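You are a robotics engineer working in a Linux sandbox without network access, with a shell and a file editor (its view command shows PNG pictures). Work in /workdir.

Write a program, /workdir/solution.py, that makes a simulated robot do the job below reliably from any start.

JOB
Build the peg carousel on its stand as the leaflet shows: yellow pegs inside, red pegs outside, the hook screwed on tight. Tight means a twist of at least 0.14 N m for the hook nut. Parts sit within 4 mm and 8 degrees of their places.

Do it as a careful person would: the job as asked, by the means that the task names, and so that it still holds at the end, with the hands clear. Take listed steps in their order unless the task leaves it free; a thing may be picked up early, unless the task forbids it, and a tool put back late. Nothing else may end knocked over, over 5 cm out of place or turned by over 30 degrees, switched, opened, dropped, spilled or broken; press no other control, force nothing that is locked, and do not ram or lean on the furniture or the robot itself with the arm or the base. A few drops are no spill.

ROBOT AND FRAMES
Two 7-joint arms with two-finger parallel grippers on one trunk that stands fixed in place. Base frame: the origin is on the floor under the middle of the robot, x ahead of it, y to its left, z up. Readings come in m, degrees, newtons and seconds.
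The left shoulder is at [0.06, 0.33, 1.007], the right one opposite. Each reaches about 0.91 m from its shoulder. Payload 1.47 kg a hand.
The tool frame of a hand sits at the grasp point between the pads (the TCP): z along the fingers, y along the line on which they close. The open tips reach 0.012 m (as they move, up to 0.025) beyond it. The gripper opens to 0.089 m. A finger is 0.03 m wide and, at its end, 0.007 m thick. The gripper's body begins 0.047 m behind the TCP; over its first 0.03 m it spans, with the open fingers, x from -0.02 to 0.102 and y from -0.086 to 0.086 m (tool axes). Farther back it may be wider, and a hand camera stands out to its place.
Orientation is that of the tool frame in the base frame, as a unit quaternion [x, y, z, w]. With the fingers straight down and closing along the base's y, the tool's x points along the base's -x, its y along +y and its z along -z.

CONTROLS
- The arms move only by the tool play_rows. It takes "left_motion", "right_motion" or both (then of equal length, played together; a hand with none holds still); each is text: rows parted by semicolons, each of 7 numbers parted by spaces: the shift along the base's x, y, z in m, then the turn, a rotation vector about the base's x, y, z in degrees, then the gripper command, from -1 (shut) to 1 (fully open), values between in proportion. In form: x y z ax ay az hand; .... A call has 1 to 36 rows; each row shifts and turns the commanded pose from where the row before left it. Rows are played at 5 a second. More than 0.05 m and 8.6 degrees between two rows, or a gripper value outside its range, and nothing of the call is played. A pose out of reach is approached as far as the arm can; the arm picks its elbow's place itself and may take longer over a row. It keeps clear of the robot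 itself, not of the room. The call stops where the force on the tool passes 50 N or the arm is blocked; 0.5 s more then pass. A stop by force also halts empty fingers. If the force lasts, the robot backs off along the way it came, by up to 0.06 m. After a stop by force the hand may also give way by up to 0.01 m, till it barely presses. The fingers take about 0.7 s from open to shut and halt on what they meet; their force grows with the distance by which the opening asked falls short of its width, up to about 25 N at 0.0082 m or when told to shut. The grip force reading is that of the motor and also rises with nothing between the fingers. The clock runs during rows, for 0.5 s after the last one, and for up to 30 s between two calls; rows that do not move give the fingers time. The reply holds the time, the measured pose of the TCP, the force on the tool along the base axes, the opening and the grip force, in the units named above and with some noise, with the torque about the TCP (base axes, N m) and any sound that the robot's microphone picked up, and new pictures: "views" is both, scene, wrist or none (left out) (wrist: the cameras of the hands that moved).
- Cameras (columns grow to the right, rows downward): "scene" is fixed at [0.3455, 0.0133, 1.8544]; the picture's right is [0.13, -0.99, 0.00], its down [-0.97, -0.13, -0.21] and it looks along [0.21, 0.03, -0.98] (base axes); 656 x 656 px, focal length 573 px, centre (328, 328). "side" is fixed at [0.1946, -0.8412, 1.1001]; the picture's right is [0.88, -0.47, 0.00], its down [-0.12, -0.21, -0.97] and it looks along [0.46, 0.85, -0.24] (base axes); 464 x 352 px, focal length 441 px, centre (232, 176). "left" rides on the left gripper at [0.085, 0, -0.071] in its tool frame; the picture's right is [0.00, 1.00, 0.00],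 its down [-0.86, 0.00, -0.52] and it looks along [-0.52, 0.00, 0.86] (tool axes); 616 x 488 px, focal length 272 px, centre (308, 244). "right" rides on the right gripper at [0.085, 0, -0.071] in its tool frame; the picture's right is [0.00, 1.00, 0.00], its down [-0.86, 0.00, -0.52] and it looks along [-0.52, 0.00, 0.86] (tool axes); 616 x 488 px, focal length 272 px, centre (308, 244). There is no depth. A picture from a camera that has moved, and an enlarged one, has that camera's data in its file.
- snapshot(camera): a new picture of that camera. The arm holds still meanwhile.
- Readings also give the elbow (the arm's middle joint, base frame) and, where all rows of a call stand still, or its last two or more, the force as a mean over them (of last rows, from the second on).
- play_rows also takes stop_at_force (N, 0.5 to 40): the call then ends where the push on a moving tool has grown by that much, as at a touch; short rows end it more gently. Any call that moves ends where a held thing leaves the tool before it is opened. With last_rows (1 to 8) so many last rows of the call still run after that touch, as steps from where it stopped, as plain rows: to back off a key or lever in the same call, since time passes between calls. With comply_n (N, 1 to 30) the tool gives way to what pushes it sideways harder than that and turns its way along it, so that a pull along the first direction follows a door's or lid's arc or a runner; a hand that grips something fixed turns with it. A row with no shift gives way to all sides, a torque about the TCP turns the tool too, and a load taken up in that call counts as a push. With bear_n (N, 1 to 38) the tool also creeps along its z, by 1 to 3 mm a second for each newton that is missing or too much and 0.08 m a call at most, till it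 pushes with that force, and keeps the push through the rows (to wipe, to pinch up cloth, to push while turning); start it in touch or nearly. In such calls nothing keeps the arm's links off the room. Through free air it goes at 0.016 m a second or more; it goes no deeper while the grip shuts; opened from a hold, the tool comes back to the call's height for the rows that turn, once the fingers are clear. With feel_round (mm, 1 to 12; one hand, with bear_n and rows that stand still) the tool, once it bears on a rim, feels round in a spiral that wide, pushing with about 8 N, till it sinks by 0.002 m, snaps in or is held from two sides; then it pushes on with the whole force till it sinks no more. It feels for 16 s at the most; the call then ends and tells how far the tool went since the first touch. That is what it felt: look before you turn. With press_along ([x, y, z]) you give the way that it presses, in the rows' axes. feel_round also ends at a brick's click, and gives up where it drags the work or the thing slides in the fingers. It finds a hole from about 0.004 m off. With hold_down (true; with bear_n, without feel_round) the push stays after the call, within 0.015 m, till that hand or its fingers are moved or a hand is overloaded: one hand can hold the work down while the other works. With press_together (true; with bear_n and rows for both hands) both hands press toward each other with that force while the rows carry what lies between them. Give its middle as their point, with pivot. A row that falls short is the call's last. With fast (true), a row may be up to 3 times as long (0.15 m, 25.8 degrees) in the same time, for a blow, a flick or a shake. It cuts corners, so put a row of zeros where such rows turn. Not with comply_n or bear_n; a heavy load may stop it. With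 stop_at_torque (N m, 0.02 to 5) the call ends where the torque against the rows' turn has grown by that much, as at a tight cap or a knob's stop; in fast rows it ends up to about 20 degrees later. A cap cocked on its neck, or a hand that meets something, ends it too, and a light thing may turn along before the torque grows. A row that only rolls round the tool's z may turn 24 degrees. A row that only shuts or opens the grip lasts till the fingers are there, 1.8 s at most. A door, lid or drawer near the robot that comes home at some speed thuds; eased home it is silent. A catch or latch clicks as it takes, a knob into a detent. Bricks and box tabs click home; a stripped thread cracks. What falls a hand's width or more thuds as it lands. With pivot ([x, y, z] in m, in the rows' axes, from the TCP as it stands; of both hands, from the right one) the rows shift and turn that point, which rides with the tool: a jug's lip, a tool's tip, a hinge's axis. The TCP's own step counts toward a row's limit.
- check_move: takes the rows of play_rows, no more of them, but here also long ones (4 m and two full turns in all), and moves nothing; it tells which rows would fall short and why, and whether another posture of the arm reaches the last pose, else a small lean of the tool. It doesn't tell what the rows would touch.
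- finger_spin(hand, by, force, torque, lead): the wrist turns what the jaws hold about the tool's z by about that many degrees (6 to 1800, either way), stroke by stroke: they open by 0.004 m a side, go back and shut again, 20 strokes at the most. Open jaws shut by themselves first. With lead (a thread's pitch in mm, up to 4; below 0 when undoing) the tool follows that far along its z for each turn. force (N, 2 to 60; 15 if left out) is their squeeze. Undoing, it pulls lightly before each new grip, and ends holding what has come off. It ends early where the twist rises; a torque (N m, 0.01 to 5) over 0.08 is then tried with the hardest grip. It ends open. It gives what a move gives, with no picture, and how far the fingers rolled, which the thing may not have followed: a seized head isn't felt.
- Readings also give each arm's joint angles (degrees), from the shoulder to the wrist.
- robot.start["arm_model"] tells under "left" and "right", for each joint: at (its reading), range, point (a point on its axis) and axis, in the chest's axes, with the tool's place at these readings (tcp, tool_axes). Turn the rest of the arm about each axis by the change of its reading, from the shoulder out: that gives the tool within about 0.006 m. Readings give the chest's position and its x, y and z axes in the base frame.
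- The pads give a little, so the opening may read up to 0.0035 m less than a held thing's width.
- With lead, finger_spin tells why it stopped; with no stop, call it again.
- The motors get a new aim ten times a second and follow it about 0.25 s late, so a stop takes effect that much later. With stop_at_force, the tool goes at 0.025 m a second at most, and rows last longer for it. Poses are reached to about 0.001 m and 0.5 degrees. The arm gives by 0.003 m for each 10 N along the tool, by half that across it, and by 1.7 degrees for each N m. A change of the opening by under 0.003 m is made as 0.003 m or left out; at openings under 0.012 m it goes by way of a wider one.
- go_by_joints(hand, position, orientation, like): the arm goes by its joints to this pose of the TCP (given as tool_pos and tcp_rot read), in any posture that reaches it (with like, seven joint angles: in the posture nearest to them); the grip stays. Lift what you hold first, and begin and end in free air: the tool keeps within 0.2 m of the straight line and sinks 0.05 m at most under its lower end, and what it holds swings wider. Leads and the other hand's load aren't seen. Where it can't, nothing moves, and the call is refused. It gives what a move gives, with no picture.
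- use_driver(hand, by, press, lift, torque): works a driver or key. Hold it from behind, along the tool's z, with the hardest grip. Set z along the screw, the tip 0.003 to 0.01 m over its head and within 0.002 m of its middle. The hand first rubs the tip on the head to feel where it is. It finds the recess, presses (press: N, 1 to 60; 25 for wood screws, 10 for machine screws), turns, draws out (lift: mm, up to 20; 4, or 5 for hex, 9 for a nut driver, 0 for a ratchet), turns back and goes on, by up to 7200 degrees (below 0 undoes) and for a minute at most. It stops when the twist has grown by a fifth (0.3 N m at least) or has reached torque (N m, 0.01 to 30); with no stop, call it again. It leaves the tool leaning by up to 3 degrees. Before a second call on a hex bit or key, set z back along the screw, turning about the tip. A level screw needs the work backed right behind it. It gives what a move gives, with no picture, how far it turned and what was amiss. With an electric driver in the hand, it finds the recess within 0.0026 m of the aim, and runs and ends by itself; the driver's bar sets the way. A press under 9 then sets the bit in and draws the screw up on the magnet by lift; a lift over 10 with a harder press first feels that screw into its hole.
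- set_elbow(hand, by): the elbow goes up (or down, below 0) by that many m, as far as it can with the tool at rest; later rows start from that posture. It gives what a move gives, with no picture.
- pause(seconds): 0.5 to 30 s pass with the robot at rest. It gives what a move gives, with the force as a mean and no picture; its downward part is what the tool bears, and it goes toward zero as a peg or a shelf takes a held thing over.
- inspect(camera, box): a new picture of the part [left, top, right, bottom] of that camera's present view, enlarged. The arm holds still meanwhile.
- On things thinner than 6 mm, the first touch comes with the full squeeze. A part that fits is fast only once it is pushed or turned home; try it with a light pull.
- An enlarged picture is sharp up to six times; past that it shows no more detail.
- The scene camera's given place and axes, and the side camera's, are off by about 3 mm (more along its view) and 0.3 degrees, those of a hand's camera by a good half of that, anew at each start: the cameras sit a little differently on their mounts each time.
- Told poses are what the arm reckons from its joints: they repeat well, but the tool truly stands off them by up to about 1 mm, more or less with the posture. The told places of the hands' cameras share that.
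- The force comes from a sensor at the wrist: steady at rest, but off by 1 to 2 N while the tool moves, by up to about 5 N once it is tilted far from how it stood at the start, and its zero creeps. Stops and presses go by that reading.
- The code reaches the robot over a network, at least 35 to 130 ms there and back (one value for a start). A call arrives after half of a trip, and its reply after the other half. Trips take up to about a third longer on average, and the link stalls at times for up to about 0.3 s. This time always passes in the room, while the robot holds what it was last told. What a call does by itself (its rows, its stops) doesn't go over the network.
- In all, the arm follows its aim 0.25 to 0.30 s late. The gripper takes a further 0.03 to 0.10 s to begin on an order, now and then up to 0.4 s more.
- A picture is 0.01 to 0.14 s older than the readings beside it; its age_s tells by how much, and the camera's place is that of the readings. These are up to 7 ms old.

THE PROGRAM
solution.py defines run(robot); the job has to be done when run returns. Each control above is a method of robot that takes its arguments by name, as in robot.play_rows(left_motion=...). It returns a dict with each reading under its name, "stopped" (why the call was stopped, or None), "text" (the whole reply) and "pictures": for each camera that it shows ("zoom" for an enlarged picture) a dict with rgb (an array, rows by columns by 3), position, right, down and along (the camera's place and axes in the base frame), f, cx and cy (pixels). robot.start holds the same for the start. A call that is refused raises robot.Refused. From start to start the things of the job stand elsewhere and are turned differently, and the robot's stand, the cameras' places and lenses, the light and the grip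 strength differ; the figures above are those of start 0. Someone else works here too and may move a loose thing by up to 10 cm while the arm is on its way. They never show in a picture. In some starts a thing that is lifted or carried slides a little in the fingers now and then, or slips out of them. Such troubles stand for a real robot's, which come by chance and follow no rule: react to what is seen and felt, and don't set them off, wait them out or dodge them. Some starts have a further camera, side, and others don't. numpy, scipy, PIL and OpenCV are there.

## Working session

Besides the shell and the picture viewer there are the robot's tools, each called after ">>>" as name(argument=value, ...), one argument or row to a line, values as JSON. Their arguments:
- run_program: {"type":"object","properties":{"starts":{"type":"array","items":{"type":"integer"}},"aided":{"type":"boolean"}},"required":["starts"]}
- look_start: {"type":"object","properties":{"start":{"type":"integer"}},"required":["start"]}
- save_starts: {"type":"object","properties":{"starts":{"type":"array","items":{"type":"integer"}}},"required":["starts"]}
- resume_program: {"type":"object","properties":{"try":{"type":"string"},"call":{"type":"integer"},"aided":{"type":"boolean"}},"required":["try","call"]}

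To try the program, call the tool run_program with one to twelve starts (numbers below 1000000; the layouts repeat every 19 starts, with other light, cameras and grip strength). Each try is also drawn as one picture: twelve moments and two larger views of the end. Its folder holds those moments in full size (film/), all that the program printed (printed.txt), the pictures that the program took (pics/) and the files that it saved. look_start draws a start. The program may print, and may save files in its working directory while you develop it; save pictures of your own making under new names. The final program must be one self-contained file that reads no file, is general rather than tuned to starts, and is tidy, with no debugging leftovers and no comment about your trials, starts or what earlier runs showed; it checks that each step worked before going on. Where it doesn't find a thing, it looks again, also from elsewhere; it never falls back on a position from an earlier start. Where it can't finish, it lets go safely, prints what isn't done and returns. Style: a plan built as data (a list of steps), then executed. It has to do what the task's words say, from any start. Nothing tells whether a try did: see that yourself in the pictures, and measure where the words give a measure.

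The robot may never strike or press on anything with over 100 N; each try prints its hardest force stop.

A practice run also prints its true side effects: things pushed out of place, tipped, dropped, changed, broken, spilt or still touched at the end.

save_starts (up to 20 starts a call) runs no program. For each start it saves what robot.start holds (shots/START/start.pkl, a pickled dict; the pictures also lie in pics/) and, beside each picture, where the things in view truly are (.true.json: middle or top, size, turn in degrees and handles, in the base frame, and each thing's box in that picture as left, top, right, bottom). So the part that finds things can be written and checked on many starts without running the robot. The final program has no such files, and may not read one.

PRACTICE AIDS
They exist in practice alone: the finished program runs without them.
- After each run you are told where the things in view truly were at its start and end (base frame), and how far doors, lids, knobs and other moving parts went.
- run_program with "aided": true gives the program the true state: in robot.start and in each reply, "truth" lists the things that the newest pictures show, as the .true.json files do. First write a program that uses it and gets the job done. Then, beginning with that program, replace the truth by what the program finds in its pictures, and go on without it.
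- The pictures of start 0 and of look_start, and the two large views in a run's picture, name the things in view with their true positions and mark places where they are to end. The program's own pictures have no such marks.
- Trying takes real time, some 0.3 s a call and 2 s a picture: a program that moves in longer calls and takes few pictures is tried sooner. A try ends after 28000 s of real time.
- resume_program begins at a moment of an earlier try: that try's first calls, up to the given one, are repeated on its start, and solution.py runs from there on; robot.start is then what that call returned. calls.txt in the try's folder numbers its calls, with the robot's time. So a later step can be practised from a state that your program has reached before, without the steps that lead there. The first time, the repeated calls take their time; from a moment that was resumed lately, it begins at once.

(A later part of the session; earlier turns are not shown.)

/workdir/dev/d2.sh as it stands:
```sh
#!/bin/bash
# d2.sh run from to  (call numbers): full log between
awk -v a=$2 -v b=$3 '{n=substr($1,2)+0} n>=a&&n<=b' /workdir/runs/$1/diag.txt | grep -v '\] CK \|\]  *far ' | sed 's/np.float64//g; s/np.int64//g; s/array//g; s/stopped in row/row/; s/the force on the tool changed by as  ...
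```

>>> run_program(
  starts=[22,112,113,114,115,116,117,118],
  aided=false,
)

```text
start 22: the program ran to its end; ended at 1305 s after 689 calls; force stops 0; side effects: none; picture: runs/041_start22/film.png
truly, at the start (base frame, m): carousel arm middle [0.68, 0.393, 0.756], turned 99.0 degrees; hanging peg middle [0.468, -0.37, 0.779], turned -113.0 degrees; hanging peg middle [0.563, -0.256, 0.779], turned -177.0 degrees; carousel arm middle [0.571, 0.444, 0.751], turned -85.0 degrees; hanging peg middle [0.458, 0.016, 0.779], turned 37.0 degrees; hanging peg middle [0.636, -0.304, 0.779], turned -155.0 degrees; carousel arm middle [0.465, 0.455, 0.756], turned -176.0 degrees; hanging peg middle [0.509, -0.394, 0.779], turned 155.0 degrees; hanging peg middle [0.63, -0.038, 0.779], turned 179.0 degrees; carousel arm middle [0.634, 0.287, 0.756], turned -92.0 degrees; hanging peg middle [0.409, -0.364, 0.779], turned -5.0 degrees; hanging peg middle [0.548, -0.365, 0.779], turned 19.0 degrees; carousel arm middle [0.45, 0.299, 0.756], turned 52.0 degrees; hanging peg middle [0.54, -0.048, 0.779], turned 96.0 degrees; hanging peg middle [0.627, -0.24, 0.779], turned -118.0 degrees; carousel arm middle [0.584, 0.14, 0.756], turned 3.0 degrees
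truly, at the end (base frame, m): carousel arm middle [0.518, 0.081, 0.815], turned 146.0 degrees; hanging peg middle [0.573, -0.036, 0.811], turned 88.0 degrees; hanging peg middle [0.681, -0.029, 0.811], turned -34.0 degrees; carousel arm middle [0.647, 0.073, 0.815], turned 26.0 degrees; hanging peg middle [0.643, -0.003, 0.811], turned 147.0 degrees; hanging peg middle [0.588, 0.162, 0.811], turned -92.0 degrees; carousel arm middle [0.585, 0.114, 0.815], turned 86.0 degrees; hanging peg middle [0.511, 0.006, 0.811], turned -153.0 degrees; hanging peg middle [0.478, 0.109, 0.811], turned -35.0 degrees; carousel arm middle [0.641, -0.002, 0.815], turned -34.0 degrees; hanging peg middle [0.585, 0.116, 0.811], turned -94.0 degrees; hanging peg middle [0.569, -0.082, 0.811], turned -93.0 degrees; carousel arm middle [0.573, -0.034, 0.815], turned -96.0 degrees; hanging peg middle [0.517, 0.082, 0.811], turned -34.0 degrees; hanging peg middle [0.689, 0.093, 0.811], turned 27.0 degrees; carousel arm middle [0.513, 0.007, 0.815], turned -154.0 degrees
Setback: the hook is not where it was.
Setback: the fingers have no room at the yellow peg.
The carousel is built.
real 2780 s, cpu 189 s, calls 690

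start 112: the program ran to its end; ended at 1413 s after 748 calls; force stops 0; side effects: none; picture: runs/041_start112/film.png
truly, at the start (base frame, m): carousel arm middle [0.515, 0.3, 0.756], turned 119.0 degrees; hanging peg middle [0.523, -0.397, 0.779], turned 148.0 degrees; hanging peg middle [0.456, -0.276, 0.779], turned 173.0 degrees; carousel arm middle [0.68, 0.471, 0.751], turned -60.0 degrees; hanging peg middle [0.462, 0.091, 0.779], turned 148.0 degrees; hanging peg middle [0.561, -0.264, 0.779], turned 141.0 degrees; carousel arm middle [0.541, 0.403, 0.779], turned -26.0 degrees; hanging peg middle [0.459, -0.239, 0.779], turned -85.0 degrees; hanging peg middle [0.679, -0.122, 0.779], turned 33.0 degrees; carousel arm middle [0.675, 0.337, 0.771], turned 45.0 degrees; hanging peg middle [0.598, -0.357, 0.779], turned -137.0 degrees; hanging peg middle [0.686, -0.362, 0.779], turned 139.0 degrees; carousel arm middle [0.625, 0.264, 0.768], turned 0.0 degrees; hanging peg middle [0.453, -0.013, 0.779], turned 91.0 degrees; hanging peg middle [0.735, -0.197, 0.779], turned 56.0 degrees; carousel arm middle [0.638, 0.181, 0.756], turned 179.0 degrees
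truly, at the end (base frame, m): carousel arm middle [0.627, -0.034, 0.815], turned -93.0 degrees; hanging peg middle [0.627, -0.036, 0.811], turned 88.0 degrees; hanging peg middle [0.734, -0.026, 0.811], turned 151.0 degrees; carousel arm middle [0.696, 0.074, 0.815], turned 28.0 degrees; hanging peg middle [0.563, 0.005, 0.811], turned 29.0 degrees; hanging peg middle [0.739, 0.097, 0.811], turned -152.0 degrees; carousel arm middle [0.634, 0.114, 0.815], turned 87.0 degrees; hanging peg middle [0.694, -0.001, 0.811], turned -35.0 degrees; hanging peg middle [0.526, 0.105, 0.811], turned -33.0 degrees; carousel arm middle [0.693, 0.0, 0.815], turned -32.0 degrees; hanging peg middle [0.565, 0.08, 0.811], turned -32.0 degrees; hanging peg middle [0.522, -0.016, 0.811], turned -149.0 degrees; carousel arm middle [0.564, 0.005, 0.815], turned -153.0 degrees; hanging peg middle [0.698, 0.075, 0.811], turned 27.0 degrees; hanging peg middle [0.624, -0.082, 0.811], turned 85.0 degrees; carousel arm middle [0.567, 0.079, 0.815], turned 148.0 degrees
Setback: the arm slipped out of the fingers.
The carousel is built.
real 2835 s, cpu 168 s, calls 749

start 113: the program ran to its end; ended at 1449 s after 779 calls; force stops 0; side effects: none; picture: runs/041_start113/film.png
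truly, at the start (base frame, m): carousel arm middle [0.563, 0.375, 0.771], turned 178.0 degrees; hanging peg middle [0.428, -0.35, 0.779], turned -104.0 degrees; hanging peg middle [0.632, -0.41, 0.779], turned -41.0 degrees; carousel arm middle [0.451, 0.359, 0.756], turned -116.0 degrees; hanging peg middle [0.418, -0.168, 0.779], turned -157.0 degrees; hanging peg middle [0.638, -0.232, 0.779], turned -157.0 degrees; carousel arm middle [0.575, 0.302, 0.768], turned 0.0 degrees; hanging peg middle [0.679, -0.378, 0.779], turned 161.0 degrees; hanging peg middle [0.455, 0.015, 0.779], turned 154.0 degrees; carousel arm middle [0.575, 0.258, 0.768], turned 0.0 degrees; hanging peg middle [0.541, -0.429, 0.779], turned -106.0 degrees; hanging peg middle [0.435, -0.298, 0.779], turned 22.0 degrees; carousel arm middle [0.575, 0.214, 0.768], turned 0.0 degrees; hanging peg middle [0.676, -0.086, 0.779], turned 99.0 degrees; hanging peg middle [0.495, -0.221, 0.779], turned 178.0 degrees; carousel arm middle [0.575, 0.17, 0.768], turned 0.0 degrees
truly, at the end (base frame, m): carousel arm middle [0.518, 0.031, 0.815], turned 146.0 degrees; hanging peg middle [0.575, -0.087, 0.811], turned -92.0 degrees; hanging peg middle [0.682, -0.078, 0.811], turned -31.0 degrees; carousel arm middle [0.647, 0.022, 0.815], turned 26.0 degrees; hanging peg middle [0.513, -0.045, 0.811], turned -152.0 degrees; hanging peg middle [0.471, -0.067, 0.811], turned -150.0 degrees; carousel arm middle [0.514, -0.045, 0.815], turned -153.0 degrees; hanging peg middle [0.517, 0.032, 0.811], turned -33.0 degrees; hanging peg middle [0.59, 0.111, 0.811], turned -92.0 degrees; carousel arm middle [0.586, 0.064, 0.815], turned 85.0 degrees; hanging peg middle [0.586, 0.065, 0.811], turned 83.0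 degrees; hanging peg middle [0.572, -0.133, 0.811], turned -91.0 degrees; carousel arm middle [0.643, -0.051, 0.815], turned -34.0 degrees; hanging peg middle [0.644, -0.052, 0.811], turned -35.0 degrees; hanging peg middle [0.69, 0.043, 0.811], turned -153.0 degrees; carousel arm middle [0.575, -0.085, 0.815], turned -94.0 degrees
Setback: the fingers have no room at the arm.
The carousel is built.
real 2969 s, cpu 280 s, calls 780

start 114: the program ran to its end; ended at 1327 s after 686 calls; force stops 0; side effects: none; picture: runs/041_start114/film.png
truly, at the start (base frame, m): carousel arm middle [0.788, 0.212, 0.756], turned 65.0 degrees; hanging peg middle [0.485, -0.372, 0.77], turned -31.0 degrees; hanging peg middle [0.663, -0.309, 0.779], turned 42.0 degrees; carousel arm middle [0.531, 0.239, 0.754], turned 161.0 degrees; hanging peg middle [0.718, -0.161, 0.779], turned -52.0 degrees; hanging peg middle [0.737, -0.261, 0.779], turned 159.0 degrees; carousel arm middle [0.712, 0.311, 0.771], turned 6.0 degrees; hanging peg middle [0.62, -0.43, 0.779], turned -54.0 degrees; hanging peg middle [0.523, -0.034, 0.779], turned 48.0 degrees; carousel arm middle [0.675, 0.258, 0.768], turned 0.0 degrees; hanging peg middle [0.58, -0.419, 0.779], turned -84.0 degrees; hanging peg middle [0.542, -0.294, 0.779], turned 74.0 degrees; carousel arm middle [0.612, 0.422, 0.756], turned 172.0 degrees; hanging peg middle [0.732, -0.113, 0.779], turned 92.0 degrees; hanging peg middle [0.744, -0.329, 0.779], turned -150.0 degrees; carousel arm middle [0.626, 0.107, 0.756], turned 12.0 degrees
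truly, at the end (base frame, m): carousel arm middle [0.743, -0.05, 0.815], turned -33.0 degrees; hanging peg middle [0.616, 0.031, 0.811], turned 151.0 degrees; hanging peg middle [0.577, 0.056, 0.811], turned 146.0 degrees; carousel arm middle [0.746, 0.025, 0.815], turned 28.0 degrees; hanging peg middle [0.612, -0.044, 0.811], turned -153.0 degrees; hanging peg middle [0.571, -0.066, 0.811], turned -148.0 degrees; carousel arm middle [0.617, 0.03, 0.815], turned 148.0 degrees; hanging peg middle [0.676, -0.086, 0.811], turned -92.0 degrees; hanging peg middle [0.673, -0.132, 0.811], turned -92.0 degrees; carousel arm middle [0.683, 0.065, 0.815], turned 88.0 degrees; hanging peg middle [0.683, 0.067, 0.811], turned 88.0 degrees; hanging peg middle [0.783, -0.076, 0.811], turned -33.0 degrees; carousel arm middle [0.614, -0.044, 0.815], turned -153.0 degrees; hanging peg middle [0.744, -0.051, 0.811], turned -31.0 degrees; hanging peg middle [0.685, 0.113, 0.811], turned -92.0 degrees; carousel arm middle [0.676, -0.084, 0.815], turned -94.0 degrees
The carousel is built.
real 2669 s, cpu 151 s, calls 687

start 115: the program ran to its end; ended at 1370 s after 748 calls; force stops 0; side effects: none; picture: runs/041_start115/film.png
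truly, at the start (base frame, m): carousel arm middle [0.675, 0.44, 0.768], turned 0.0 degrees; hanging peg middle [0.583, -0.371, 0.779], turned -134.0 degrees; hanging peg middle [0.782, -0.229, 0.779], turned 164.0 degrees; carousel arm middle [0.671, 0.376, 0.771], turned -179.0 degrees; hanging peg middle [0.61, -0.052, 0.779], turned 27.0 degrees; hanging peg middle [0.552, -0.273, 0.779], turned -123.0 degrees; carousel arm middle [0.781, 0.34, 0.756], turned 92.0 degrees; hanging peg middle [0.752, -0.36, 0.779], turned -136.0 degrees; hanging peg middle [0.706, -0.101, 0.779], turned -55.0 degrees; carousel arm middle [0.557, 0.321, 0.756], turned -68.0 degrees; hanging peg middle [0.681, -0.367, 0.779], turned -100.0 degrees; hanging peg middle [0.759, -0.317, 0.779], turned -49.0 degrees; carousel arm middle [0.694, 0.3, 0.771], turned -163.0 degrees; hanging peg middle [0.779, 0.032, 0.779], turned 127.0 degrees; hanging peg middle [0.722, -0.296, 0.779], turned 179.0 degrees; carousel arm middle [0.627, 0.145, 0.756], turned -90.0 degrees
truly, at the end (base frame, m): carousel arm middle [0.614, 0.006, 0.814], turned -153.0 degrees; hanging peg middle [0.684, 0.116, 0.811], turned -97.0 degrees; hanging peg middle [0.782, -0.028, 0.811], turned 144.0 degrees; carousel arm middle [0.684, 0.114, 0.814], turned 87.0 degrees; hanging peg middle [0.743, -0.002, 0.811], turned -34.0 degrees; hanging peg middle [0.789, 0.096, 0.811], turned -150.0 degrees; carousel arm middle [0.742, -0.001, 0.814], turned -34.0 degrees; hanging peg middle [0.612, 0.006, 0.811], turned -150.0 degrees; hanging peg middle [0.673, -0.083, 0.811], turned 86.0 degrees; carousel arm middle [0.746, 0.074, 0.814], turned 27.0 degrees; hanging peg middle [0.616, 0.082, 0.811], turned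 146.0 degrees; hanging peg middle [0.577, 0.106, 0.811], turned -32.0 degrees; carousel arm middle [0.676, -0.034, 0.814], turned -93.0 degrees; hanging peg middle [0.748, 0.075, 0.811], turned 27.0 degrees; hanging peg middle [0.571, -0.015, 0.81], turned -153.0 degrees; carousel arm middle [0.617, 0.08, 0.814], turned 147.0 degrees
Setback: the fingers have no room at the hook.
The carousel is built.
real 2788 s, cpu 182 s, calls 749

start 116: the program ran to its end; ended at 1561 s after 803 calls; force stops 0; side effects: none; picture: runs/041_start116/film.png
truly, at the start (base frame, m): carousel arm middle [0.739, 0.283, 0.769], turned -154.0 degrees; hanging peg middle [0.745, -0.347, 0.779], turned 26.0 degrees; hanging peg middle [0.506, -0.444, 0.779], turned -111.0 degrees; carousel arm middle [0.563, 0.112, 0.756], turned -101.0 degrees; hanging peg middle [0.52, -0.192, 0.779], turned -72.0 degrees; hanging peg middle [0.631, -0.493, 0.779], turned 27.0 degrees; carousel arm middle [0.675, 0.202, 0.768], turned 0.0 degrees; hanging peg middle [0.659, -0.373, 0.779], turned 104.0 degrees; hanging peg middle [0.552, -0.155, 0.779], turned -132.0 degrees; carousel arm middle [0.675, 0.158, 0.768], turned 0.0 degrees; hanging peg middle [0.587, -0.506, 0.779], turned -92.0 degrees; hanging peg middle [0.507, -0.318, 0.779], turned -57.0 degrees; carousel arm middle [0.587, 0.311, 0.751], turned -103.0 degrees; hanging peg middle [0.548, -0.049, 0.779], turned 67.0 degrees; hanging peg middle [0.519, -0.349, 0.757], turned 176.0 degrees; carousel arm middle [0.659, 0.012, 0.758], turned 145.0 degrees
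truly, at the end (base frame, m): carousel arm middle [0.618, -0.068, 0.815], turned 145.0 degrees; hanging peg middle [0.743, -0.151, 0.811], turned -34.0 degrees; hanging peg middle [0.672, -0.232, 0.811], turned 87.0 degrees; carousel arm middle [0.746, -0.076, 0.815], turned 27.0 degrees; hanging peg middle [0.748, -0.076, 0.811], turned -150.0 degrees; hanging peg middle [0.568, -0.16, 0.811], turned 26.0 degrees; carousel arm middle [0.683, -0.036, 0.815], turned 88.0 degrees; hanging peg middle [0.611, -0.142, 0.811], turned -156.0 degrees; hanging peg middle [0.782, -0.177, 0.811], turned -37.0 degrees; carousel arm middle [0.612, -0.141, 0.815], turned -156.0 degrees; hanging peg middle [0.683, -0.034, 0.811], turned -93.0 degrees; hanging peg middle [0.685, 0.012, 0.811], turned -88.0 degrees; carousel arm middle [0.675, -0.184, 0.815], turned -94.0 degrees; hanging peg middle [0.617, -0.067, 0.811], turned -34.0 degrees; hanging peg middle [0.579, -0.041, 0.811], turned -34.0 degrees; carousel arm middle [0.742, -0.151, 0.815], turned -33.0 degrees
Setback: the arm slipped out of the fingers.
The carousel is built.
real 3121 s, cpu 199 s, calls 804

start 117: the program ran to its end; ended at 1285 s after 638 calls; force stops 0; side effects: none; picture: runs/041_start117/film.png
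truly, at the start (base frame, m): carousel arm middle [0.68, 0.393, 0.756], turned 99.0 degrees; hanging peg middle [0.468, -0.37, 0.779], turned -113.0 degrees; hanging peg middle [0.563, -0.256, 0.779], turned -177.0 degrees; carousel arm middle [0.571, 0.444, 0.751], turned -85.0 degrees; hanging peg middle [0.458, 0.016, 0.779], turned 37.0 degrees; hanging peg middle [0.636, -0.304, 0.779], turned -155.0 degrees; carousel arm middle [0.465, 0.455, 0.756], turned -176.0 degrees; hanging peg middle [0.509, -0.394, 0.779], turned 155.0 degrees; hanging peg middle [0.63, -0.038, 0.779], turned 179.0 degrees; carousel arm middle [0.634, 0.287, 0.756], turned -92.0 degrees; hanging peg middle [0.409, -0.364, 0.779], turned -5.0 degrees; hanging peg middle [0.548, -0.365, 0.779], turned 19.0 degrees; carousel arm middle [0.45, 0.299, 0.756], turned 52.0 degrees; hanging peg middle [0.54, -0.048, 0.779], turned 96.0 degrees; hanging peg middle [0.627, -0.24, 0.779], turned -118.0 degrees; carousel arm middle [0.584, 0.14, 0.756], turned 3.0 degrees
truly, at the end (base frame, m): carousel arm middle [0.647, 0.072, 0.815], turned 26.0 degrees; hanging peg middle [0.649, 0.073, 0.811], turned 26.0 degrees; hanging peg middle [0.47, -0.014, 0.811], turned -154.0 degrees; carousel arm middle [0.518, 0.081, 0.815], turned 147.0 degrees; hanging peg middle [0.575, -0.036, 0.811], turned -95.0 degrees; hanging peg middle [0.682, -0.028, 0.811], turned -34.0 degrees; carousel arm middle [0.585, 0.114, 0.815], turned 86.0 degrees; hanging peg middle [0.512, 0.006, 0.811], turned -155.0 degrees; hanging peg middle [0.571, -0.082, 0.811], turned 91.0 degrees; carousel arm middle [0.575, -0.034, 0.815], turned -94.0 degrees; hanging peg middle [0.643, -0.002, 0.811], turned 146.0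 degrees; hanging peg middle [0.477, 0.107, 0.811], turned 148.0 degrees; carousel arm middle [0.642, -0.001, 0.815], turned -34.0 degrees; hanging peg middle [0.516, 0.082, 0.811], turned -32.0 degrees; hanging peg middle [0.588, 0.162, 0.811], turned -92.0 degrees; carousel arm middle [0.513, 0.007, 0.815], turned -154.0 degrees
Setback: the hook is not where it was.
The carousel is built.
real 2703 s, cpu 176 s, calls 639

start 118: the program ran to its end; ended at 1461 s after 767 calls; force stops 0; side effects: none; picture: runs/041_start118/film.png
truly, at the start (base frame, m): carousel arm middle [0.547, 0.35, 0.756], turned -85.0 degrees; hanging peg middle [0.742, -0.281, 0.779], turned -111.0 degrees; hanging peg middle [0.606, -0.211, 0.779], turned -74.0 degrees; carousel arm middle [0.718, 0.463, 0.752], turned 87.0 degrees; hanging peg middle [0.51, 0.091, 0.779], turned 146.0 degrees; hanging peg middle [0.52, -0.342, 0.779], turned 170.0 degrees; carousel arm middle [0.777, 0.293, 0.756], turned 95.0 degrees; hanging peg middle [0.592, -0.386, 0.779], turned 179.0 degrees; hanging peg middle [0.782, -0.059, 0.779], turned 3.0 degrees; carousel arm middle [0.675, 0.308, 0.768], turned 0.0 degrees; hanging peg middle [0.594, -0.332, 0.779], turned -170.0 degrees; hanging peg middle [0.505, -0.194, 0.779], turned -105.0 degrees; carousel arm middle [0.675, 0.264, 0.768], turned 0.0 degrees; hanging peg middle [0.712, 0.112, 0.779], turned 169.0 degrees; hanging peg middle [0.736, -0.218, 0.779], turned -106.0 degrees; carousel arm middle [0.619, 0.164, 0.756], turned -7.0 degrees
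truly, at the end (base frame, m): carousel arm middle [0.746, 0.075, 0.814], turned 28.0 degrees; hanging peg middle [0.748, 0.075, 0.811], turned -148.0 degrees; hanging peg middle [0.685, 0.162, 0.81], turned 87.0 degrees; carousel arm middle [0.744, 0.001, 0.814], turned -32.0 degrees; hanging peg middle [0.683, 0.117, 0.811], turned -91.0 degrees; hanging peg middle [0.789, 0.097, 0.811], turned -150.0 degrees; carousel arm middle [0.617, 0.079, 0.814], turned 148.0 degrees; hanging peg middle [0.615, 0.08, 0.811], turned -32.0 degrees; hanging peg middle [0.675, -0.083, 0.811], turned 89.0 degrees; carousel arm middle [0.614, 0.006, 0.814], turned -152.0 degrees; hanging peg middle [0.677, -0.036, 0.811], turned 87.0 degrees; hanging peg middle [0.784, -0.025, 0.811], turned -34.0 degrees; carousel arm middle [0.683, 0.114, 0.814], turned 88.0 degrees; hanging peg middle [0.745, 0.0, 0.811], turned -33.0 degrees; hanging peg middle [0.572, -0.017, 0.81], turned 28.0 degrees; carousel arm middle [0.677, -0.034, 0.814], turned -92.0 degrees
The carousel is built.
real 2918 s, cpu 189 s, calls 768
```

```bash
cd /workdir; for s in 22 112 113 114 115 116 117 118; do echo "== $s"; grep -h "twist" runs/041_start$s/diag.txt | tail -1; grep -h "SETBACK\|sound\|stop:\|REFUSED\|put away\|free" runs/041_start$s/diag.txt | grep -v "grown\|touch" | cut -c1-150 | head -12; done; ls runs/041_start112; cat runs/041_start112/printed.txt | tail -5
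```

```text
== 22
[311 569]    twist 0.35
[71 119]    stop: stopped in row 11 (right hand): the force on the tool changed by as much as was asked; the commanded pose now lies on the row's line
[110 192] SETBACK in recognise : the hook is not where it was
[253 416]    stop: stopped in row 9 (right hand): the force on the tool changed by as much as was asked; the commanded pose now lies on the row's line
[254 418]    stop: stopped in row 4 (right hand): the force on the tool changed by as much as was asked; the commanded pose now lies on the row's line
[260 431]    stop: stopped in row 4 (right hand): the force on the tool changed by as much as was asked; the commanded pose now lies on the row's line
[310 568]    stop: stopped in row 13 (left hand): the torque grew by the amount asked; the commanded pose is now the measured one
[436 817] SETBACK in pick : the fingers have no room at the yellow peg
== 112
[396 743]    twist 0.29
[104 192]    stop: stopped in row 11 (left hand): the force on the tool changed by as much as was asked; the commanded pose now lies on the row's line
[116 213] SETBACK in measure_load : the hook cannot be made out in the fingers
[150 266]    stop: stopped in row 6 (left hand): the held thing left the tool; the commanded pose is now the measured one
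[150 266] SETBACK in pick : the arm slipped out of the fingers
[337 583]    stop: stopped in row 7 (right hand): the force on the tool changed by as much as was asked; the commanded pose now lies on the row's line
[338 584]    stop: stopped in row 4 (right hand): the force on the tool changed by as much as was asked; the commanded pose now lies on the row's line
[339 586]    stop: stopped in row 4 (right hand): the force on the tool changed by as much as was asked; the commanded pose now lies on the row's line
[395 742]    stop: stopped in row 13 (left hand): the torque grew by the amount asked; the commanded pose is now the measured one
== 113
[405 744]    twist 0.33
[86 151]    stop: stopped in row 12 (left hand): the force on the tool changed by as much as was asked; the commanded pose now lies on the row's line,
[87 152]    stop: stopped in row 1 (left hand): the force on the tool changed by as much as was asked; the commanded pose now lies on the row's line, 
[88 153]    stop: stopped in row 1 (left hand): the force on the tool changed by as much as was asked; the commanded pose now lies on the row's line, 
[180 312]    stop: stopped in row 11 (left hand): the force on the tool changed by as much as was asked; the commanded pose now lies on the row's line
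[203 359] SETBACK in pick : the fingers have no room at the arm
[347 590]    stop: stopped in row 5 (right hand): the force on the tool changed by as much as was asked; the commanded pose now lies on the row's line
[348 592]    stop: stopped in row 4 (right hand): the force on the tool changed by as much as was asked; the commanded pose now lies on the row's line
[349 593]    stop: stopped in row 4 (right hand): the force on the tool changed by as much as was asked; the commanded pose now lies on the row's line
[355 604]    stop: stopped in row 4 (right hand): the force on the tool changed by as much as was asked; the commanded pose now lies on the row's line
[404 743]    stop: stopped in row 12 (left hand): the torque grew by the amount asked; the commanded pose is now the measured one
== 114
[313 603]    twist 0.29
[123 226]    stop: stopped in row 12 (left hand): the force on the tool changed by as much as was asked; the commanded pose now lies on the row's line
[181 324]    stop: stopped in row 13 (left hand): the force on the tool changed by as much as was asked; the commanded pose now lies on the row's line
[256 454]    stop: stopped in row 7 (right hand): the force on the tool changed by as much as was asked; the commanded pose now lies on the row's line
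[257 455]    stop: stopped in row 3 (right hand): the force on the tool changed by as much as was asked; the commanded pose now lies on the row's line
[258 456]    stop: stopped in row 4 (right hand): the force on the tool changed by as much as was asked; the commanded pose now lies on the row's line
[312 602]    stop: stopped in row 21 (right hand): the torque grew by the amount asked; the commanded pose is now the measured one
== 115
[348 639]    twist 0.38
[140 245]    stop: stopped in row 12 (left hand): the force on the tool changed by as much as was asked; the commanded pose now lies on the row's line
[245 416] SETBACK in pick : the fingers have no room at the hook
[285 486]    stop: stopped in row 7 (left hand): the force on the tool changed by as much as was asked; the commanded pose now lies on the row's line,
[286 488]    stop: stopped in row 3 (left hand): the force on the tool changed by as much as was asked; the commanded pose now lies on the row's line,
[287 489]    stop: stopped in row 3 (left hand): the force on the tool changed by as much as was asked; the commanded pose now lies on the row's line,
[341 634]    stop: stopped in row 22 (left hand): the torque grew by the amount asked; the commanded pose is now the measured one
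[503 920] SETBACK in measure_load : the yellow peg cannot be made out in the fingers
== 116
[418 781]    twist 0.36
[72 134]    stop: stopped in row 11 (left hand): the force on the tool changed by as much as was asked; the commanded pose now lies on the row's line,
[73 135]    stop: stopped in row 1 (left hand): the force on the tool changed by as much as was asked; the commanded pose now lies on the row's line, 
[74 136]    stop: stopped in row 1 (left hand): the force on the tool changed by as much as was asked; the commanded pose now lies on the row's line, 
[87 171]    stop: stopped in row 11 (left hand): the force on the tool changed by as much as was asked; the commanded pose now lies on the row's line,
[135 265]    stop: stopped in row 5 (left hand): the force on the tool changed by as much as was asked; the commanded pose now lies on the row's line,
[136 267]    stop: stopped in row 4 (left hand): the force on the tool changed by as much as was asked; the commanded pose now lies on the row's line,
[137 268]    stop: stopped in row 3 (left hand): the force on the tool changed by as much as was asked; the commanded pose now lies on the row's line,
[206 368]    stop: stopped in row 9 (right hand): the held thing left the tool; the commanded pose is now the measured one
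[206 368] SETBACK in go : the arm slipped out of the fingers
[346 614]    stop: stopped in row 8 (right hand): the force on the tool changed by as much as was asked; the commanded pose now lies on the row's line
[347 616]    stop: stopped in row 4 (right hand): the force on the tool changed by as much as was asked; the commanded pose now lies on the row's line
[348 618]    stop: stopped in row 4 (right hand): the force on the tool changed by as much as was asked; the commanded pose now lies on the row's line
== 117
[291 577]    twist 0.3
[68 122]    stop: stopped in row 11 (right hand): the force on the tool changed by as much as was asked; the commanded pose now lies on the row's line
[107 198] SETBACK in recognise : the hook is not where it was
[232 418]    stop: stopped in row 8 (right hand): the force on the tool changed by as much as was asked; the commanded pose now lies on the row's line
[233 420]    stop: stopped in row 4 (right hand): the force on the tool changed by as much as was asked; the commanded pose now lies on the row's line
[234 421]    stop: stopped in row 4 (right hand): the force on the tool changed by as much as was asked; the commanded pose now lies on the row's line
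[290 576]    stop: stopped in row 13 (left hand): the torque grew by the amount asked; the commanded pose is now the measured one
== 118
[376 709]    twist 0.26
[219 412]    stop: stopped in row 12 (left hand): the force on the tool changed by as much as was asked; the commanded pose now lies on the row's line
[275 492]    stop: stopped in row 12 (left hand): the force on the tool changed by as much as was asked; the commanded pose now lies on the row's line
[313 551]    stop: stopped in row 9 (left hand): the force on the tool changed by as much as was asked; the commanded pose now lies on the row's line,
[314 552]    stop: stopped in row 4 (left hand): the force on the tool changed by as much as was asked; the commanded pose now lies on the row's line,
[315 554]    stop: stopped in row 3 (left hand): the force on the tool changed by as much as was asked; the commanded pose now lies on the row's line,
[369 703]    stop: stopped in row 22 (left hand): the torque grew by the amount asked; the commanded pose is now the measured one
calls.txt
ck
diag.txt
film
film.png
fits
log.pk
pics
printed.txt
solution.py
Setback: the arm slipped out of the fingers.
The carousel is built.
real 2835 s, cpu 168 s, calls 749
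```

View /workdir/runs/041_start116/film.png

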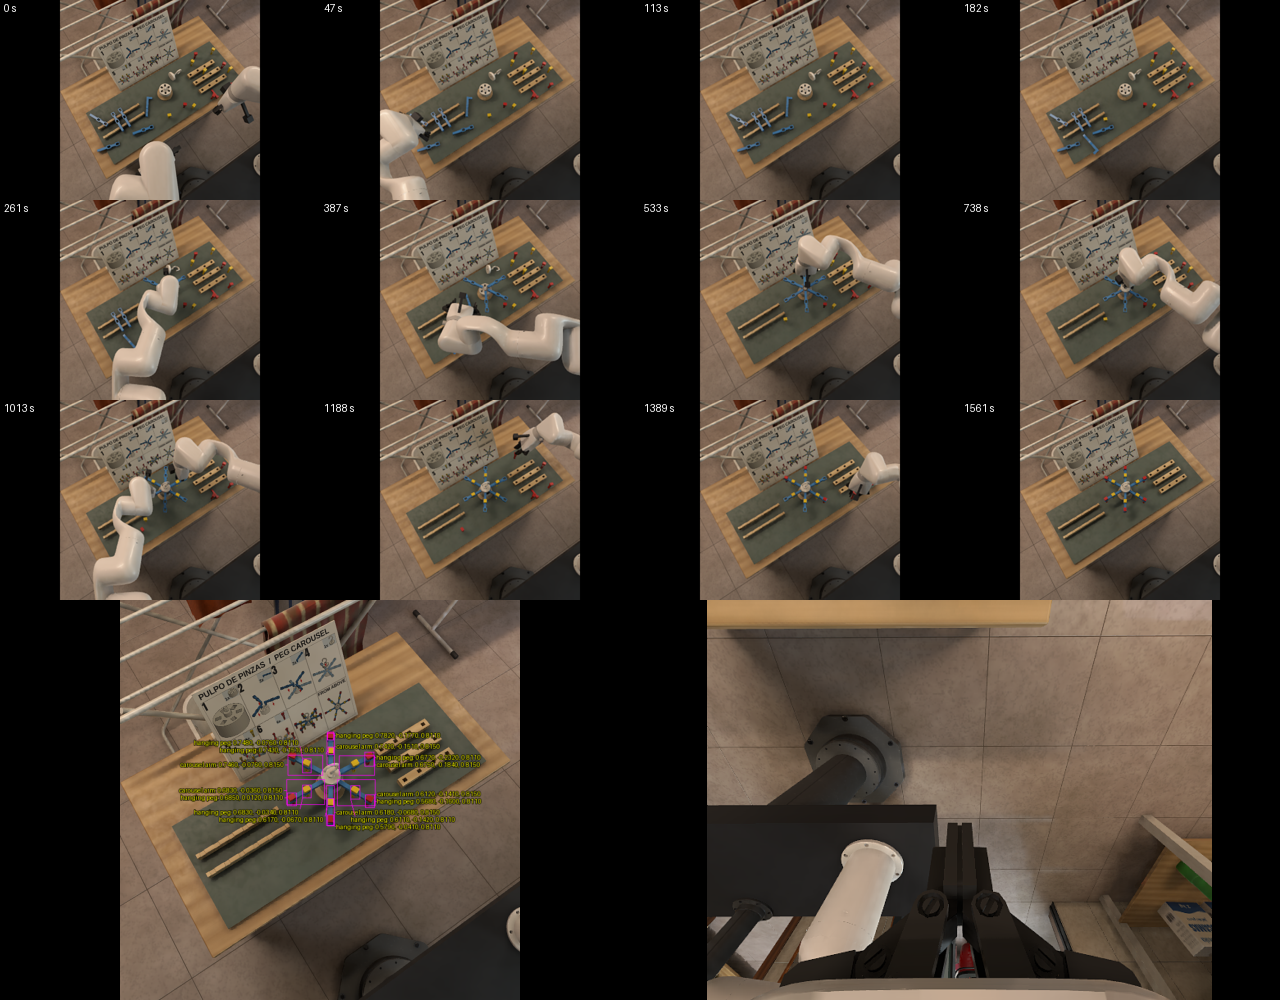

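```bash
cd /workdir; dev/d2.sh 041_start22 100 135 200; echo; dev/d2.sh 041_start117 100 125 200; echo; dev/d2.sh 041_start112 140 175 180; echo; dev/d2.sh 041_start116 196 232 180
```

```text
100 lined up 0.96 [-0.4 1.2 -0.1 -0. 0. 0. ] left [ 0.5 -0.4 27.3 -0.2 -0.1 0. ]
103 lowered, left 0.1 [ 0.1 -0.2 -0.3] [0.01 0.03 0.01]
104 in hand 0.75 [-0.1 0.1 -0.2 0. -0.1 -0. ]
104 inserted: beside 0.8 proud 0.2
107 host [0.96] 146 [-0.6 -0.8 -0.6 -0. -0. -0. ]
107 check arm [0.9, 0.93, 0.54, 0.35] 262 beside 0.4 proud 0.7 askew 2.0
107 plan ('arm', ([0.446, 0.203, 0.769]), ([47., 11., -1.]), 'l [12, 0, 6] ax1 f1 p0 op13 lean11 c0.3', '->', -91, 'l [12, 0, 6] ax1 f1 p0 op12 lean0 c0.7', []) 1.4s
109 refit arm 0.88 283 [-1.5 0.4 -0.8 0.7 -0.3 0.1]
110 refit hook 0.44 139 [ 0. -1.7 0.2 -1.3 0.1 0.8]
110 SETBACK in recognise : the hook is not where it was
112 level
112 bench [0.58 0.04 0.8185] [29.9 0. 0. ] [-0.0198 0.0004 -0.069 ]
121 look around [0.442 0.167 0.75 ]

100 lowered, left 0.5 [-0.7 0. 2.3] [0.01 0.02 0. ]
101 in hand 0.87 [-1.1 0.3 0.9 -0. -0.1 -0.1]
101 inserted: beside 1.3 proud -0.4
104 host [0.96] 145 [-0.8 -0.4 -0.3 -0. -0. 0.4]
104 check arm [0.9, 0.88, 0.53, 0.26] 262 beside 0.4 proud 0.8 askew 2.0
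104 plan ('arm', ([0.446, 0.201, 0.769]), ([48., 10., 0.]), 'l [12, 0, 6] ax1 f1 p0 op13 lean11 c0.1', '->', -90, 'l [12, 0, 6] ax1 f1 p0 op12 lean0 c0.9', []) 1.7s
106 refit arm 0.84 285 [-1.7 -0.4 -1.1 -0.3 0.2 -0.1]
107 refit hook 0.46 147 [ 0. -2.1 0.4 -0.9 0.1 0.6]
107 SETBACK in recognise : the hook is not where it was
108 level
108 bench [0.5798 0.039 0.8179] [30.1 0. 0. ] [-0.0202 -0.0004 -0.069 ]
114 look around [0.442 0.165 0.749]

144 survey arm[87, 92, 93, 93, 96, 98] yellow peg[88, 92, 96, 96, 96, 97] red peg[92, 93, 96, 96, 97, 97] hook[104]
144 plan ('arm', ([0.655, 0.515, 0.759]), ([-60., 6., 0.]), 'l [12, 0, 6] ax1 f1 p0 op14 lean6 c0.1', '->', 30, 'l [12, 0, 6] ax1 f1 p0 op12 lean0 c0.7', []) 2.7s
146 refit arm 0.83 285 [ 1.1 -0.6 -0.1 -0.1 -0.2 0. ]
149 seized 12.0 [-0.4 0. 0.5] 20.8
150 stop: row 6 (left hand): the held thing left the tool; the commanded pose is now the measured one
150 SETBACK in pick : the arm slipped out of the fingers
152 level
152 bench [0.6301 0.0397 0.8178] [30.1 0. 0. ] [-0.0202 -0.0001 -0.069 ]
158 look around [0.68 0.44 0.749]
174 survey arm[87, 90, 93, 93, 96, 98] yellow peg[88, 92, 96, 96, 96, 97] red peg[92, 93, 96, 96, 97, 97] hook[104]
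174 plan ('arm', ([0.65 , 0.521, 0.76 ]), ([-60., 6., 0.]), 'l [12, 0, 6] ax1 f1 p0 op14 lean6 c0.1', '->', 30, 'l [12, 0, 6] ax1 f1 p0 op12 lean0 c0.7', []) 2.4s

196 in hand 0.78 [-1.3 0.1 -0.8 -0.1 0.8 0.1]
196 inserted: beside 1.0 proud 0.8
199 host [0.94] 94 [-1.2 -0.3 0.9 0. 0. 0.2]
199 check arm [0.94, 0.59, 0.31, 0.26] 236 beside 0.4 proud 0.9 askew 2.0
199 plan ('arm', ([0.623, 0.203, 0.772]), ([ 0., 0., -0.]), 'r [12, 0, 6] ax1 f1 p330 op9 lean30 c3.3', '->', -30, 'r [12, 0, 6] ax1 f1 p330 op10 lean30 c3.7', []) 1.1s
201 refit arm 0.93 219 [-1.2 -2.5 -0.1 -0.2 0.1 -0.3]
204 seized 12.4 [-0.5 0.6 0.4] 28.0
206 stop: row 9 (right hand): the held thing left the tool; the commanded pose is now the measured one
206 SETBACK in go : the arm slipped out of the fingers
208 level
208 bench [ 0.6802 -0.1094 0.8174] [30.1 0. 0. ] [-0.0199 0.0007 -0.069 ]
216 look around [ 0.728 -0.059 0.748]
231 survey arm[92, 94] yellow peg[71, 76, 90, 94, 96, 98] red peg[73, 74, 87, 94, 95, 96] hook[111]
231 park arm [0.626 0.019 0.757]
```

```bash
cd /workdir; sed -n 1,149p src/20_vision.py; cat src/64_survey.py
```

```text
# ---------------------------------------------------------------- pictures

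def ramp(value, low, high):
    return np.clip((value - low) / (high - low), 0, 1)


COLOURS = {
    "blue": lambda warm, cool, level: ramp(cool - warm, 0.2, 0.38),
    "red": lambda warm, cool, level: ramp(warm + 0.8 * cool, 0.18, 0.42),
    "yellow": lambda warm, cool, level: ramp(-cool - 1.3 * abs(warm), 0.12, 0.34) * ramp(level, -1.3, -0.9),
    "mat": lambda warm, cool, level: ramp(np.hypot(warm, cool), 0.17, 0.1),
    "white": lambda warm, cool, level: (ramp(warm + cool + 0.1 * np.maximum(level, 0), 0.04, 0.1) * ramp(level, -0.9, -0.6)
                                        * ramp(abs(warm - cool), 0.31, 0.21) * ramp(warm + cool, 0.3, 0.22)),
    "bench": lambda warm, cool, level: np.maximum(ramp(np.hypot(warm, cool) + np.maximum(warm + cool, 0), 0.14, 0.1),
                                                  ramp(warm - cool, 0.33, 0.39) * ramp(abs(warm + 0.8 * cool), 0.25, 0.15)),
    "glare": lambda warm, cool, level: ramp(level, 0.3, 0.5) * ramp(warm - cool, 0.3, 0.2),
    "light": lambda warm, cool, level: ramp(level + cool - np.percentile(level + cool, 97), -1.0, 0.0),
    "black": lambda warm, cool, level: ramp(level, -0.3, -0.65),
}
TELLING = {"white": 0.8}  # the share of an outline that can show: shaded white takes on the mat's colour


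def sample(image, pixels):
    """The image's values at pixel places given as a grid (..., ..., 2)."""
    places = (pixels - 0.5).astype(np.float32)
    return cv2.remap(image, places, None, cv2.INTER_LINEAR, borderMode=cv2.BORDER_REPLICATE).astype(np.float32)


@dataclass(eq=False)
class Mount:
    """How a camera truly sits relative to its told pose, how far a view may still be off, and the offset's prior."""
    offset: np.ndarray
    doubt: float
    prior: np.ndarray = None
    grey: np.ndarray = field(default_factory=lambda: np.float32([100, 96, 77]))


class View:
    """One picture with its camera; blockers are the robot's own bodies as (shape, pose)."""

    def __init__(self, picture, mount, blockers=()):
        self.mount, self.blockers = mount, blockers
        axes = np.column_stack([picture["right"], picture["down"], picture["along"]])
        self.told = pose(Rotation.from_matrix(axes).as_matrix(), picture["position"])
        self.f, self.centre = picture["f"], np.array([picture["cx"], picture["cy"]])
        self.rgb = cv2.GaussianBlur(picture["rgb"].astype(np.uint8), (0, 0), 0.7)
        self.size = np.array(self.rgb.shape[1::-1])
        self.maps = {}

    @property
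    def pose(self):
        return self.told @ self.mount.offset

    @property
    def eye(self):
        return self.pose[:3, 3]

    def project(self, points):
        local = within(self.pose, points)
        depth = np.maximum(local[..., 2], 1e-3)
        return self.centre + self.f * local[..., :2] / depth[..., None], depth

    def rays(self, pixels):
        flat = (pixels - self.centre) / self.f
        return np.concatenate([flat, np.ones_like(flat[..., :1])], -1) @ self.pose[:3, :3].T

    def at_height(self, pixels, z):
        rays = self.rays(pixels)
        return self.eye + rays * (z - self.eye[2]) / np.minimum(rays[..., 2:], -1e-6)

    def covers(self, middle, radius):
        """Whether a ball may reach into the picture."""
        pixel, depth = self.project(middle)
        return depth > 0.03 and (abs(pixel - self.size / 2) < self.size / 2 + radius * self.f / depth).all()

    def shows(self, points, others=(), border=3):
        """Which points lie in the picture, hidden neither by the robot nor by the other bodies."""
        pixels, depth = self.project(points)
        seen = (depth > 0.03) & (pixels > border).all(1) & (pixels < self.size - border).all(1)
        if seen.any():
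            eye, sights = self.eye, points[seen] - self.eye
            ray = sights.mean(0)
            spread = np.sqrt(dot(sights - ray, sights - ray).max())
            for shape, T in (*self.blockers, *others):
                middle = T[:3, :3] @ shape.middle + T[:3, 3] - eye
                aside = middle - ray * min(max(middle @ ray / (ray @ ray), 0), 1)
                if aside @ aside < (shape.radius + spread) ** 2:
                    seen[seen] = shape.first_hit(within(T, eye), within(T, points[seen])) > 0.997
        return seen

    def paint(self, mask, body, value, margin):
        """Fills the body's outline, widened by a margin in metres, into a mask."""
        shape, T = body
        for points in [shape.cloud] if shape is LEAFLET else [hull.points for hull in shape.hulls]:
            pixels, depth = self.project(carry(T, points))
            if depth.max() > 0.03:
                outline = cv2.convexHull(pixels[depth > 0.03].astype(np.int32))
                cv2.fillConvexPoly(mask, outline, value)
                cv2.polylines(mask, [outline], True, value, 1 + int(2 * margin * self.f / max(depth.min(), 0.1)))

    def colour(self, name):
        """A map from 0 to 255 of how much each pixel has the named colour, judged against the mat's."""
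        if name not in self.maps:
            red, green, blue = np.moveaxis(np.log(self.rgb / self.mount.grey + 0.075), -1, 0)
            self.maps[name] = (255 * COLOURS[name](red - green, blue - green, green)).astype(np.uint8)
        return self.maps[name]

    def balance(self, points):
        """Takes the mat's colour, as this view has it at these points, for the camera's grey."""
        seen = self.shows(points)
        if seen.sum() > 20:
            self.mount.grey, self.maps = np.median(sample(self.rgb, self.project(points[seen])[0][None])[0], axis=0), {}


# ---------------------------------------------------------------- fitting a shape to pictures

@dataclass
class Sighting:
    """A thing's pose as one view has it: information matrix, and how much of its outline matches or lies off its colour."""
    view: View
    pose: np.ndarray
    information: np.ndarray = field(default_factory=lambda: np.zeros((6, 6)))
    matched: int = 0
    stray: int = 0
    expected: int = 0


def visible_edges(shape, T, view, others, stride):
    """The edge samples in sight: their points, outward picture normals and which are on the outline."""
    point, along, one, two = (a[::stride] for a in shape.edges)
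    eye = within(T, view.eye)
    sight = eye - point
    sight /= np.linalg.norm(sight, axis=1, keepdims=True)
    facing = np.array([(one * sight).sum(1), (two * sight).sum(1)])
    rim = facing.prod(0) < 0
    keep = (rim | (facing.min(0) > 0.2) & ((one * two).sum(1) < 0.5)) & (abs((along * sight).sum(1)) < 0.97)
    point, along, one, two, sight, rim = (a[keep] for a in (point, along, one, two, sight, rim))
    out = np.cross(along, sight)
    out *= np.sign((out * (two + one * rim[:, None])).sum(1, keepdims=True) + 1e-9)
    out /= np.linalg.norm(out, axis=1, keepdims=True)
    beside = shape.first_hit(eye, point + 0.1 * MM * (one + two))
    outline = np.isinf(shape.first_hit(eye, point + 1.0 * MM * out)) & np.isinf(beside) & rim
    world = carry(T, point)
    keep = beside > 0.999
    keep[keep] = view.shows(world[keep], others)
    pixels = view.project(world[keep])[0]
    tangent = view.project(carry(T, point + MM * along)[keep])[0] - pixels


# ---------------------------------------------------------------- finding the loose parts

CELL = 2 * MM
SPACE = np.array([(-0.225, -0.525, -0.008), (0.33, 0.525, 0.125)])
TRIAL_TURNS = np.array([turn(yaw) @ R for yaw in (0, 30, 60) for R in Rotation.create_group("O").as_matrix()])


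class Chart:
    """One view's masks for one kind: pixels of its colour, those not yet explained, and those that are background."""

    def __init__(self, view, kind, bench):
        def mask(*names):
            return cv2.dilate(np.any([view.colour(name) > 127 for name in names], axis=0).astype(np.uint8), disc)

        size = 2 * int(1.0 * MM * view.f / (view.eye[2] - bench.mat[2, 3])) + 1
        disc = cv2.getStructuringElement(cv2.MORPH_ELLIPSE, (size, size))
        self.view, self.coloured = view, mask(kind.colour)
        self.fresh = self.coloured.copy()
        if kind.colour == "white":
            pixels = np.indices(view.size[::-1] // 4)[::-1].transpose(1, 2, 0) * 4 + 2.0
            table = bench.over_table(view.at_height(pixels, bench.mat[2, 3] - MAT_THICK)).astype(np.uint8)
            self.coloured = cv2.morphologyEx(self.coloured, cv2.MORPH_OPEN, np.ones((size + 2, size + 2)))
            self.fresh = self.coloured & cv2.resize(table, self.coloured.shape[::-1], interpolation=cv2.INTER_NEAREST)
            self.background = cv2.erode((view.colour("bench") > 127).astype(np.uint8), disc) & ~mask("white")
        else:
            self.background = 1 - mask("blue", "yellow", "red", "glare")

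    def tells(self, mask, points, known):
        """Which points this view shows, sharply enough, on the pixels of the mask."""
        pixels, depth = self.view.project(points)
        column, row = np.clip(pixels, 0, self.view.size - 1).astype(int).T
        hit = (mask[row, column] > 0) & (depth < 2 * MM * self.view.f)
        hit[hit] = self.view.shows(points[hit], known)
        return hit


def carve(charts, bench, known):
    """The points over the table that two views have in the colour and none shows as background."""
    origin = bench.mat @ pose(None, SPACE[0])
    nx, ny, nz = ((SPACE[1] - SPACE[0]) / CELL).astype(int)
    votes = np.zeros((nz, nx, ny), np.uint8)
    for chart in charts:
        view = chart.view
        lens = np.array([[view.f, 0, view.centre[0] - 0.5], [0, view.f, view.centre[1] - 0.5], [0, 0, 1]])
        x, y, z, at = (lens @ (inverse(view.pose) @ origin)[:3]).T
        for level in range(nz if chart.fresh.any() else 0):
            warp = np.column_stack([y * CELL, x * CELL, at + z * CELL * level])
            votes[level] += cv2.warpPerspective(chart.coloured, warp, (ny, nx), flags=cv2.INTER_NEAREST | cv2.WARP_INVERSE_MAP)
    cells, solid = np.flatnonzero(votes >= 2).astype(np.int32), []
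    for batch in np.array_split(cells, 1 + len(cells) // 100000):
        points = carry(origin, np.column_stack(np.unravel_index(batch, votes.shape))[:, [1, 2, 0]] * CELL)
        points = points[(points[:, 2] > bench.ground(points)) & ~bench.by_leaflet(points)]
        for chart in charts:
            points = points[~chart.tells(chart.background, points, known)]
        solid.append(outside(points, known, 0))
    return np.vstack(solid)


def unexplained(points, charts, known):
    """The points that two views show on coloured pixels which no known thing accounts for."""
    return points[sum(chart.tells(chart.fresh, points, known).astype(int) for chart in charts) >= 2]


def outside(points, bodies, by):
    """The points that are farther than this from all the bodies."""
    for shape, T in bodies:
        local = within(T, points)
        near = np.linalg.norm(local - shape.middle, axis=1) < shape.radius + by
        near[near] = shape.distance(local[near]) < by
        points = points[~near]
    return points


def lumps(points, least):
    """The connected groups of at least so many points, the largest first."""
    if len(points) < least:
        return []
    cells = tuple(((points - points.min(0)) / (2 * CELL)).astype(int).T)
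    filled = np.zeros(np.max(cells, axis=1) + 1, bool)
    filled[cells] = True
    labels = ndimage.label(filled, np.ones((3, 3, 3)))[0][cells]
    sizes = np.bincount(labels)
    return [points[labels == label] for label in np.argsort(-sizes) if sizes[label] >= least]


def distances(points, low, high):
    """How far each cell of a box is from the points."""
    empty = np.ones(((high - low) / CELL).astype(int) + 2, bool)
    empty[tuple(np.round((points[((points > low) & (points < high)).all(1)] - low) / CELL).astype(int).T)] = False
    return ndimage.distance_transform_edt(empty, CELL)


def guesses(kind, lump, solid, bench, count):
    """Distinct poses at which the kind's shape lies best within the carved solid, and near a lump of it."""
    shape = kind.shape
    low, high = lump.min(0) - shape.radius, lump.max(0) + shape.radius
    away = distances(solid, low, high) + 0.3 * np.minimum(distances(lump, low, high), 0.008) * (kind is HOOKS)
    away = ndimage.gaussian_filter(away, 0.6)
    chart = np.stack([away, *np.gradient(away, CELL)], -1).astype(np.float32)
    model = thinned(shape.cloud, shape.radius / 7)
    centre = model.mean(0)
    seeds = [lump[np.linalg.norm(lump - lump.mean(0), axis=1).argmin()]]
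    while len(seeds) < 12:
        distance = cKDTree(seeds).query(lump)[0]
        if distance.max() < 0.6 * shape.radius:
            break
        seeds.append(lump[distance.argmax()])
    R, at = np.tile(TRIAL_TURNS, (len(seeds), 1, 1)), np.repeat(seeds, len(TRIAL_TURNS), axis=0)
    damping = len(model) * 0.02 * np.diag([1, 1, 1] + [0.2 * shape.radius ** 2] * 3)
    for step in range(24):
        arms = (model - centre) @ R.transpose(0, 2, 1)
        index = ((arms + (at - low)[:, None]) / CELL + 0.5).astype(int).transpose(2, 0, 1)
        values = chart.reshape(-1, 4)[np.ravel_multi_index(index, away.shape, mode="clip")]
        cost = np.minimum(values[..., 0], 4 * MM).mean(1)
        slope = np.concatenate([values[..., 1:], np.cross(arms, values[..., 1:])], -1)
        weighted = (slope / np.hypot(1, values[..., :1] / (4 * MM))).transpose(0, 2, 1)
        move = -np.linalg.solve(weighted @ slope + damping, weighted @ values[..., :1])[..., 0]
        R, at = Rotation.from_rotvec(move[:, 3:]).as_matrix() @ R, at + move[:, :3]
        if step in (7, 15, 23):
            best = np.argsort(cost)[:max(100, len(cost) // 2)]
            R, at, cost = R[best], at[best], cost[best]
    probes = shape.middle + np.diag(np.ptp(shape.corners, axis=0)) / 2
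    cost[cKDTree(lump).query(at)[0] > 0.25 * shape.radius] = np.inf
    chosen, twins = [], HALF_TURNS[:1 + (shape is PEG)]
    for T in (pose(r, a - r @ centre) for r, a, c in zip(R, at, cost) if c < min(cost.min() + 0.8 * MM, 2.8 * MM)):
        corners = carry(T, shape.corners)
        alike = (abs(carry(T @ twin, probes) - carry(other, probes)).max() < 4 * MM for other in chosen for twin in twins)
        if len(chosen) < count and (corners[:, 2] > bench.ground(corners) - 6 * MM).all() and not any(alike):
            chosen.append(T)
    return chosen


def best_fit(kind, poses, views, known):
    """The best fit of the kind's shape from several first guesses, then from the best one's lookalikes and resting pose."""
    fine, merit = [], -np.inf
    for _ in range(5):
        rough = [fit(kind.shape, kind.colour, T, views, known, (4, 3, 2, 1, 0), stride=3) for T in poses]
        rough.sort(key=lambda f: -f.merit)
        fresh = [fit(kind.shape, kind.colour, f.pose, views, known, (2, 1, 0, 0)) for f in rough[:2]]
        fine = sorted(fine + fresh, key=lambda f: -f.merit)
        if not fine or fine[0].merit < merit + 0.01 * fine[0].expected or not 0.25 < fine[0].score < (1 if kind is ARMS else 0.85):
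            break
        merit = fine[0].merit
        best, resting = fine[0].pose, kind.shape.at_rest(fine[0].pose[:3, :3])
        poses = [best @ other for other in kind.lookalikes] + [pose(resting, carry(best, kind.shape.middle) - resting @ kind.shape.middle)]
    return fine[0] if fine else None


def overlap(part, bodies):
    """Whether a good share of the part would lie inside the bodies."""
    points = carry(part.pose, part.kind.shape.cloud)
    return len(outside(points, bodies, 0.5 * MM)) < 0.7 * len(points)


def find_parts(kind, views, bench, known):
    """The parts of a kind that the views show besides the known bodies, the surest first."""
    charts, known, found = [Chart(view, kind, bench) for view in views], list(known), []
    for chart, body in itertools.product(charts, known):
        if body[0] not in (RACKS, MAT):
            chart.view.paint(chart.fresh, body, 0, 2 * MM)
    solid = carve(charts, bench, known)
    waiting = [solid]
    while waiting:
        lump, *others = lumps(unexplained(waiting.pop(), charts, known), 100) or [None]
        waiting += others[::-1]
        best = lump is not None and best_fit(kind, guesses(kind, lump, solid, bench, 8), views, known)
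        part = best and Part(kind, best.pose, best.score)
        if part and part.score > 0.35 and not overlap(part, known):
            found.append(part)
            known.append(part.body)
            for chart in charts:
                chart.view.paint(chart.fresh, part.body, 0, 2 * MM)
            solid, rest = outside(solid, [part.body], 1 * MM), outside(lump, [part.body], 2 * MM)
            waiting += [rest] if len(rest) < len(lump) - 50 else []
    return sorted(found, key=lambda part: -part.score)
```

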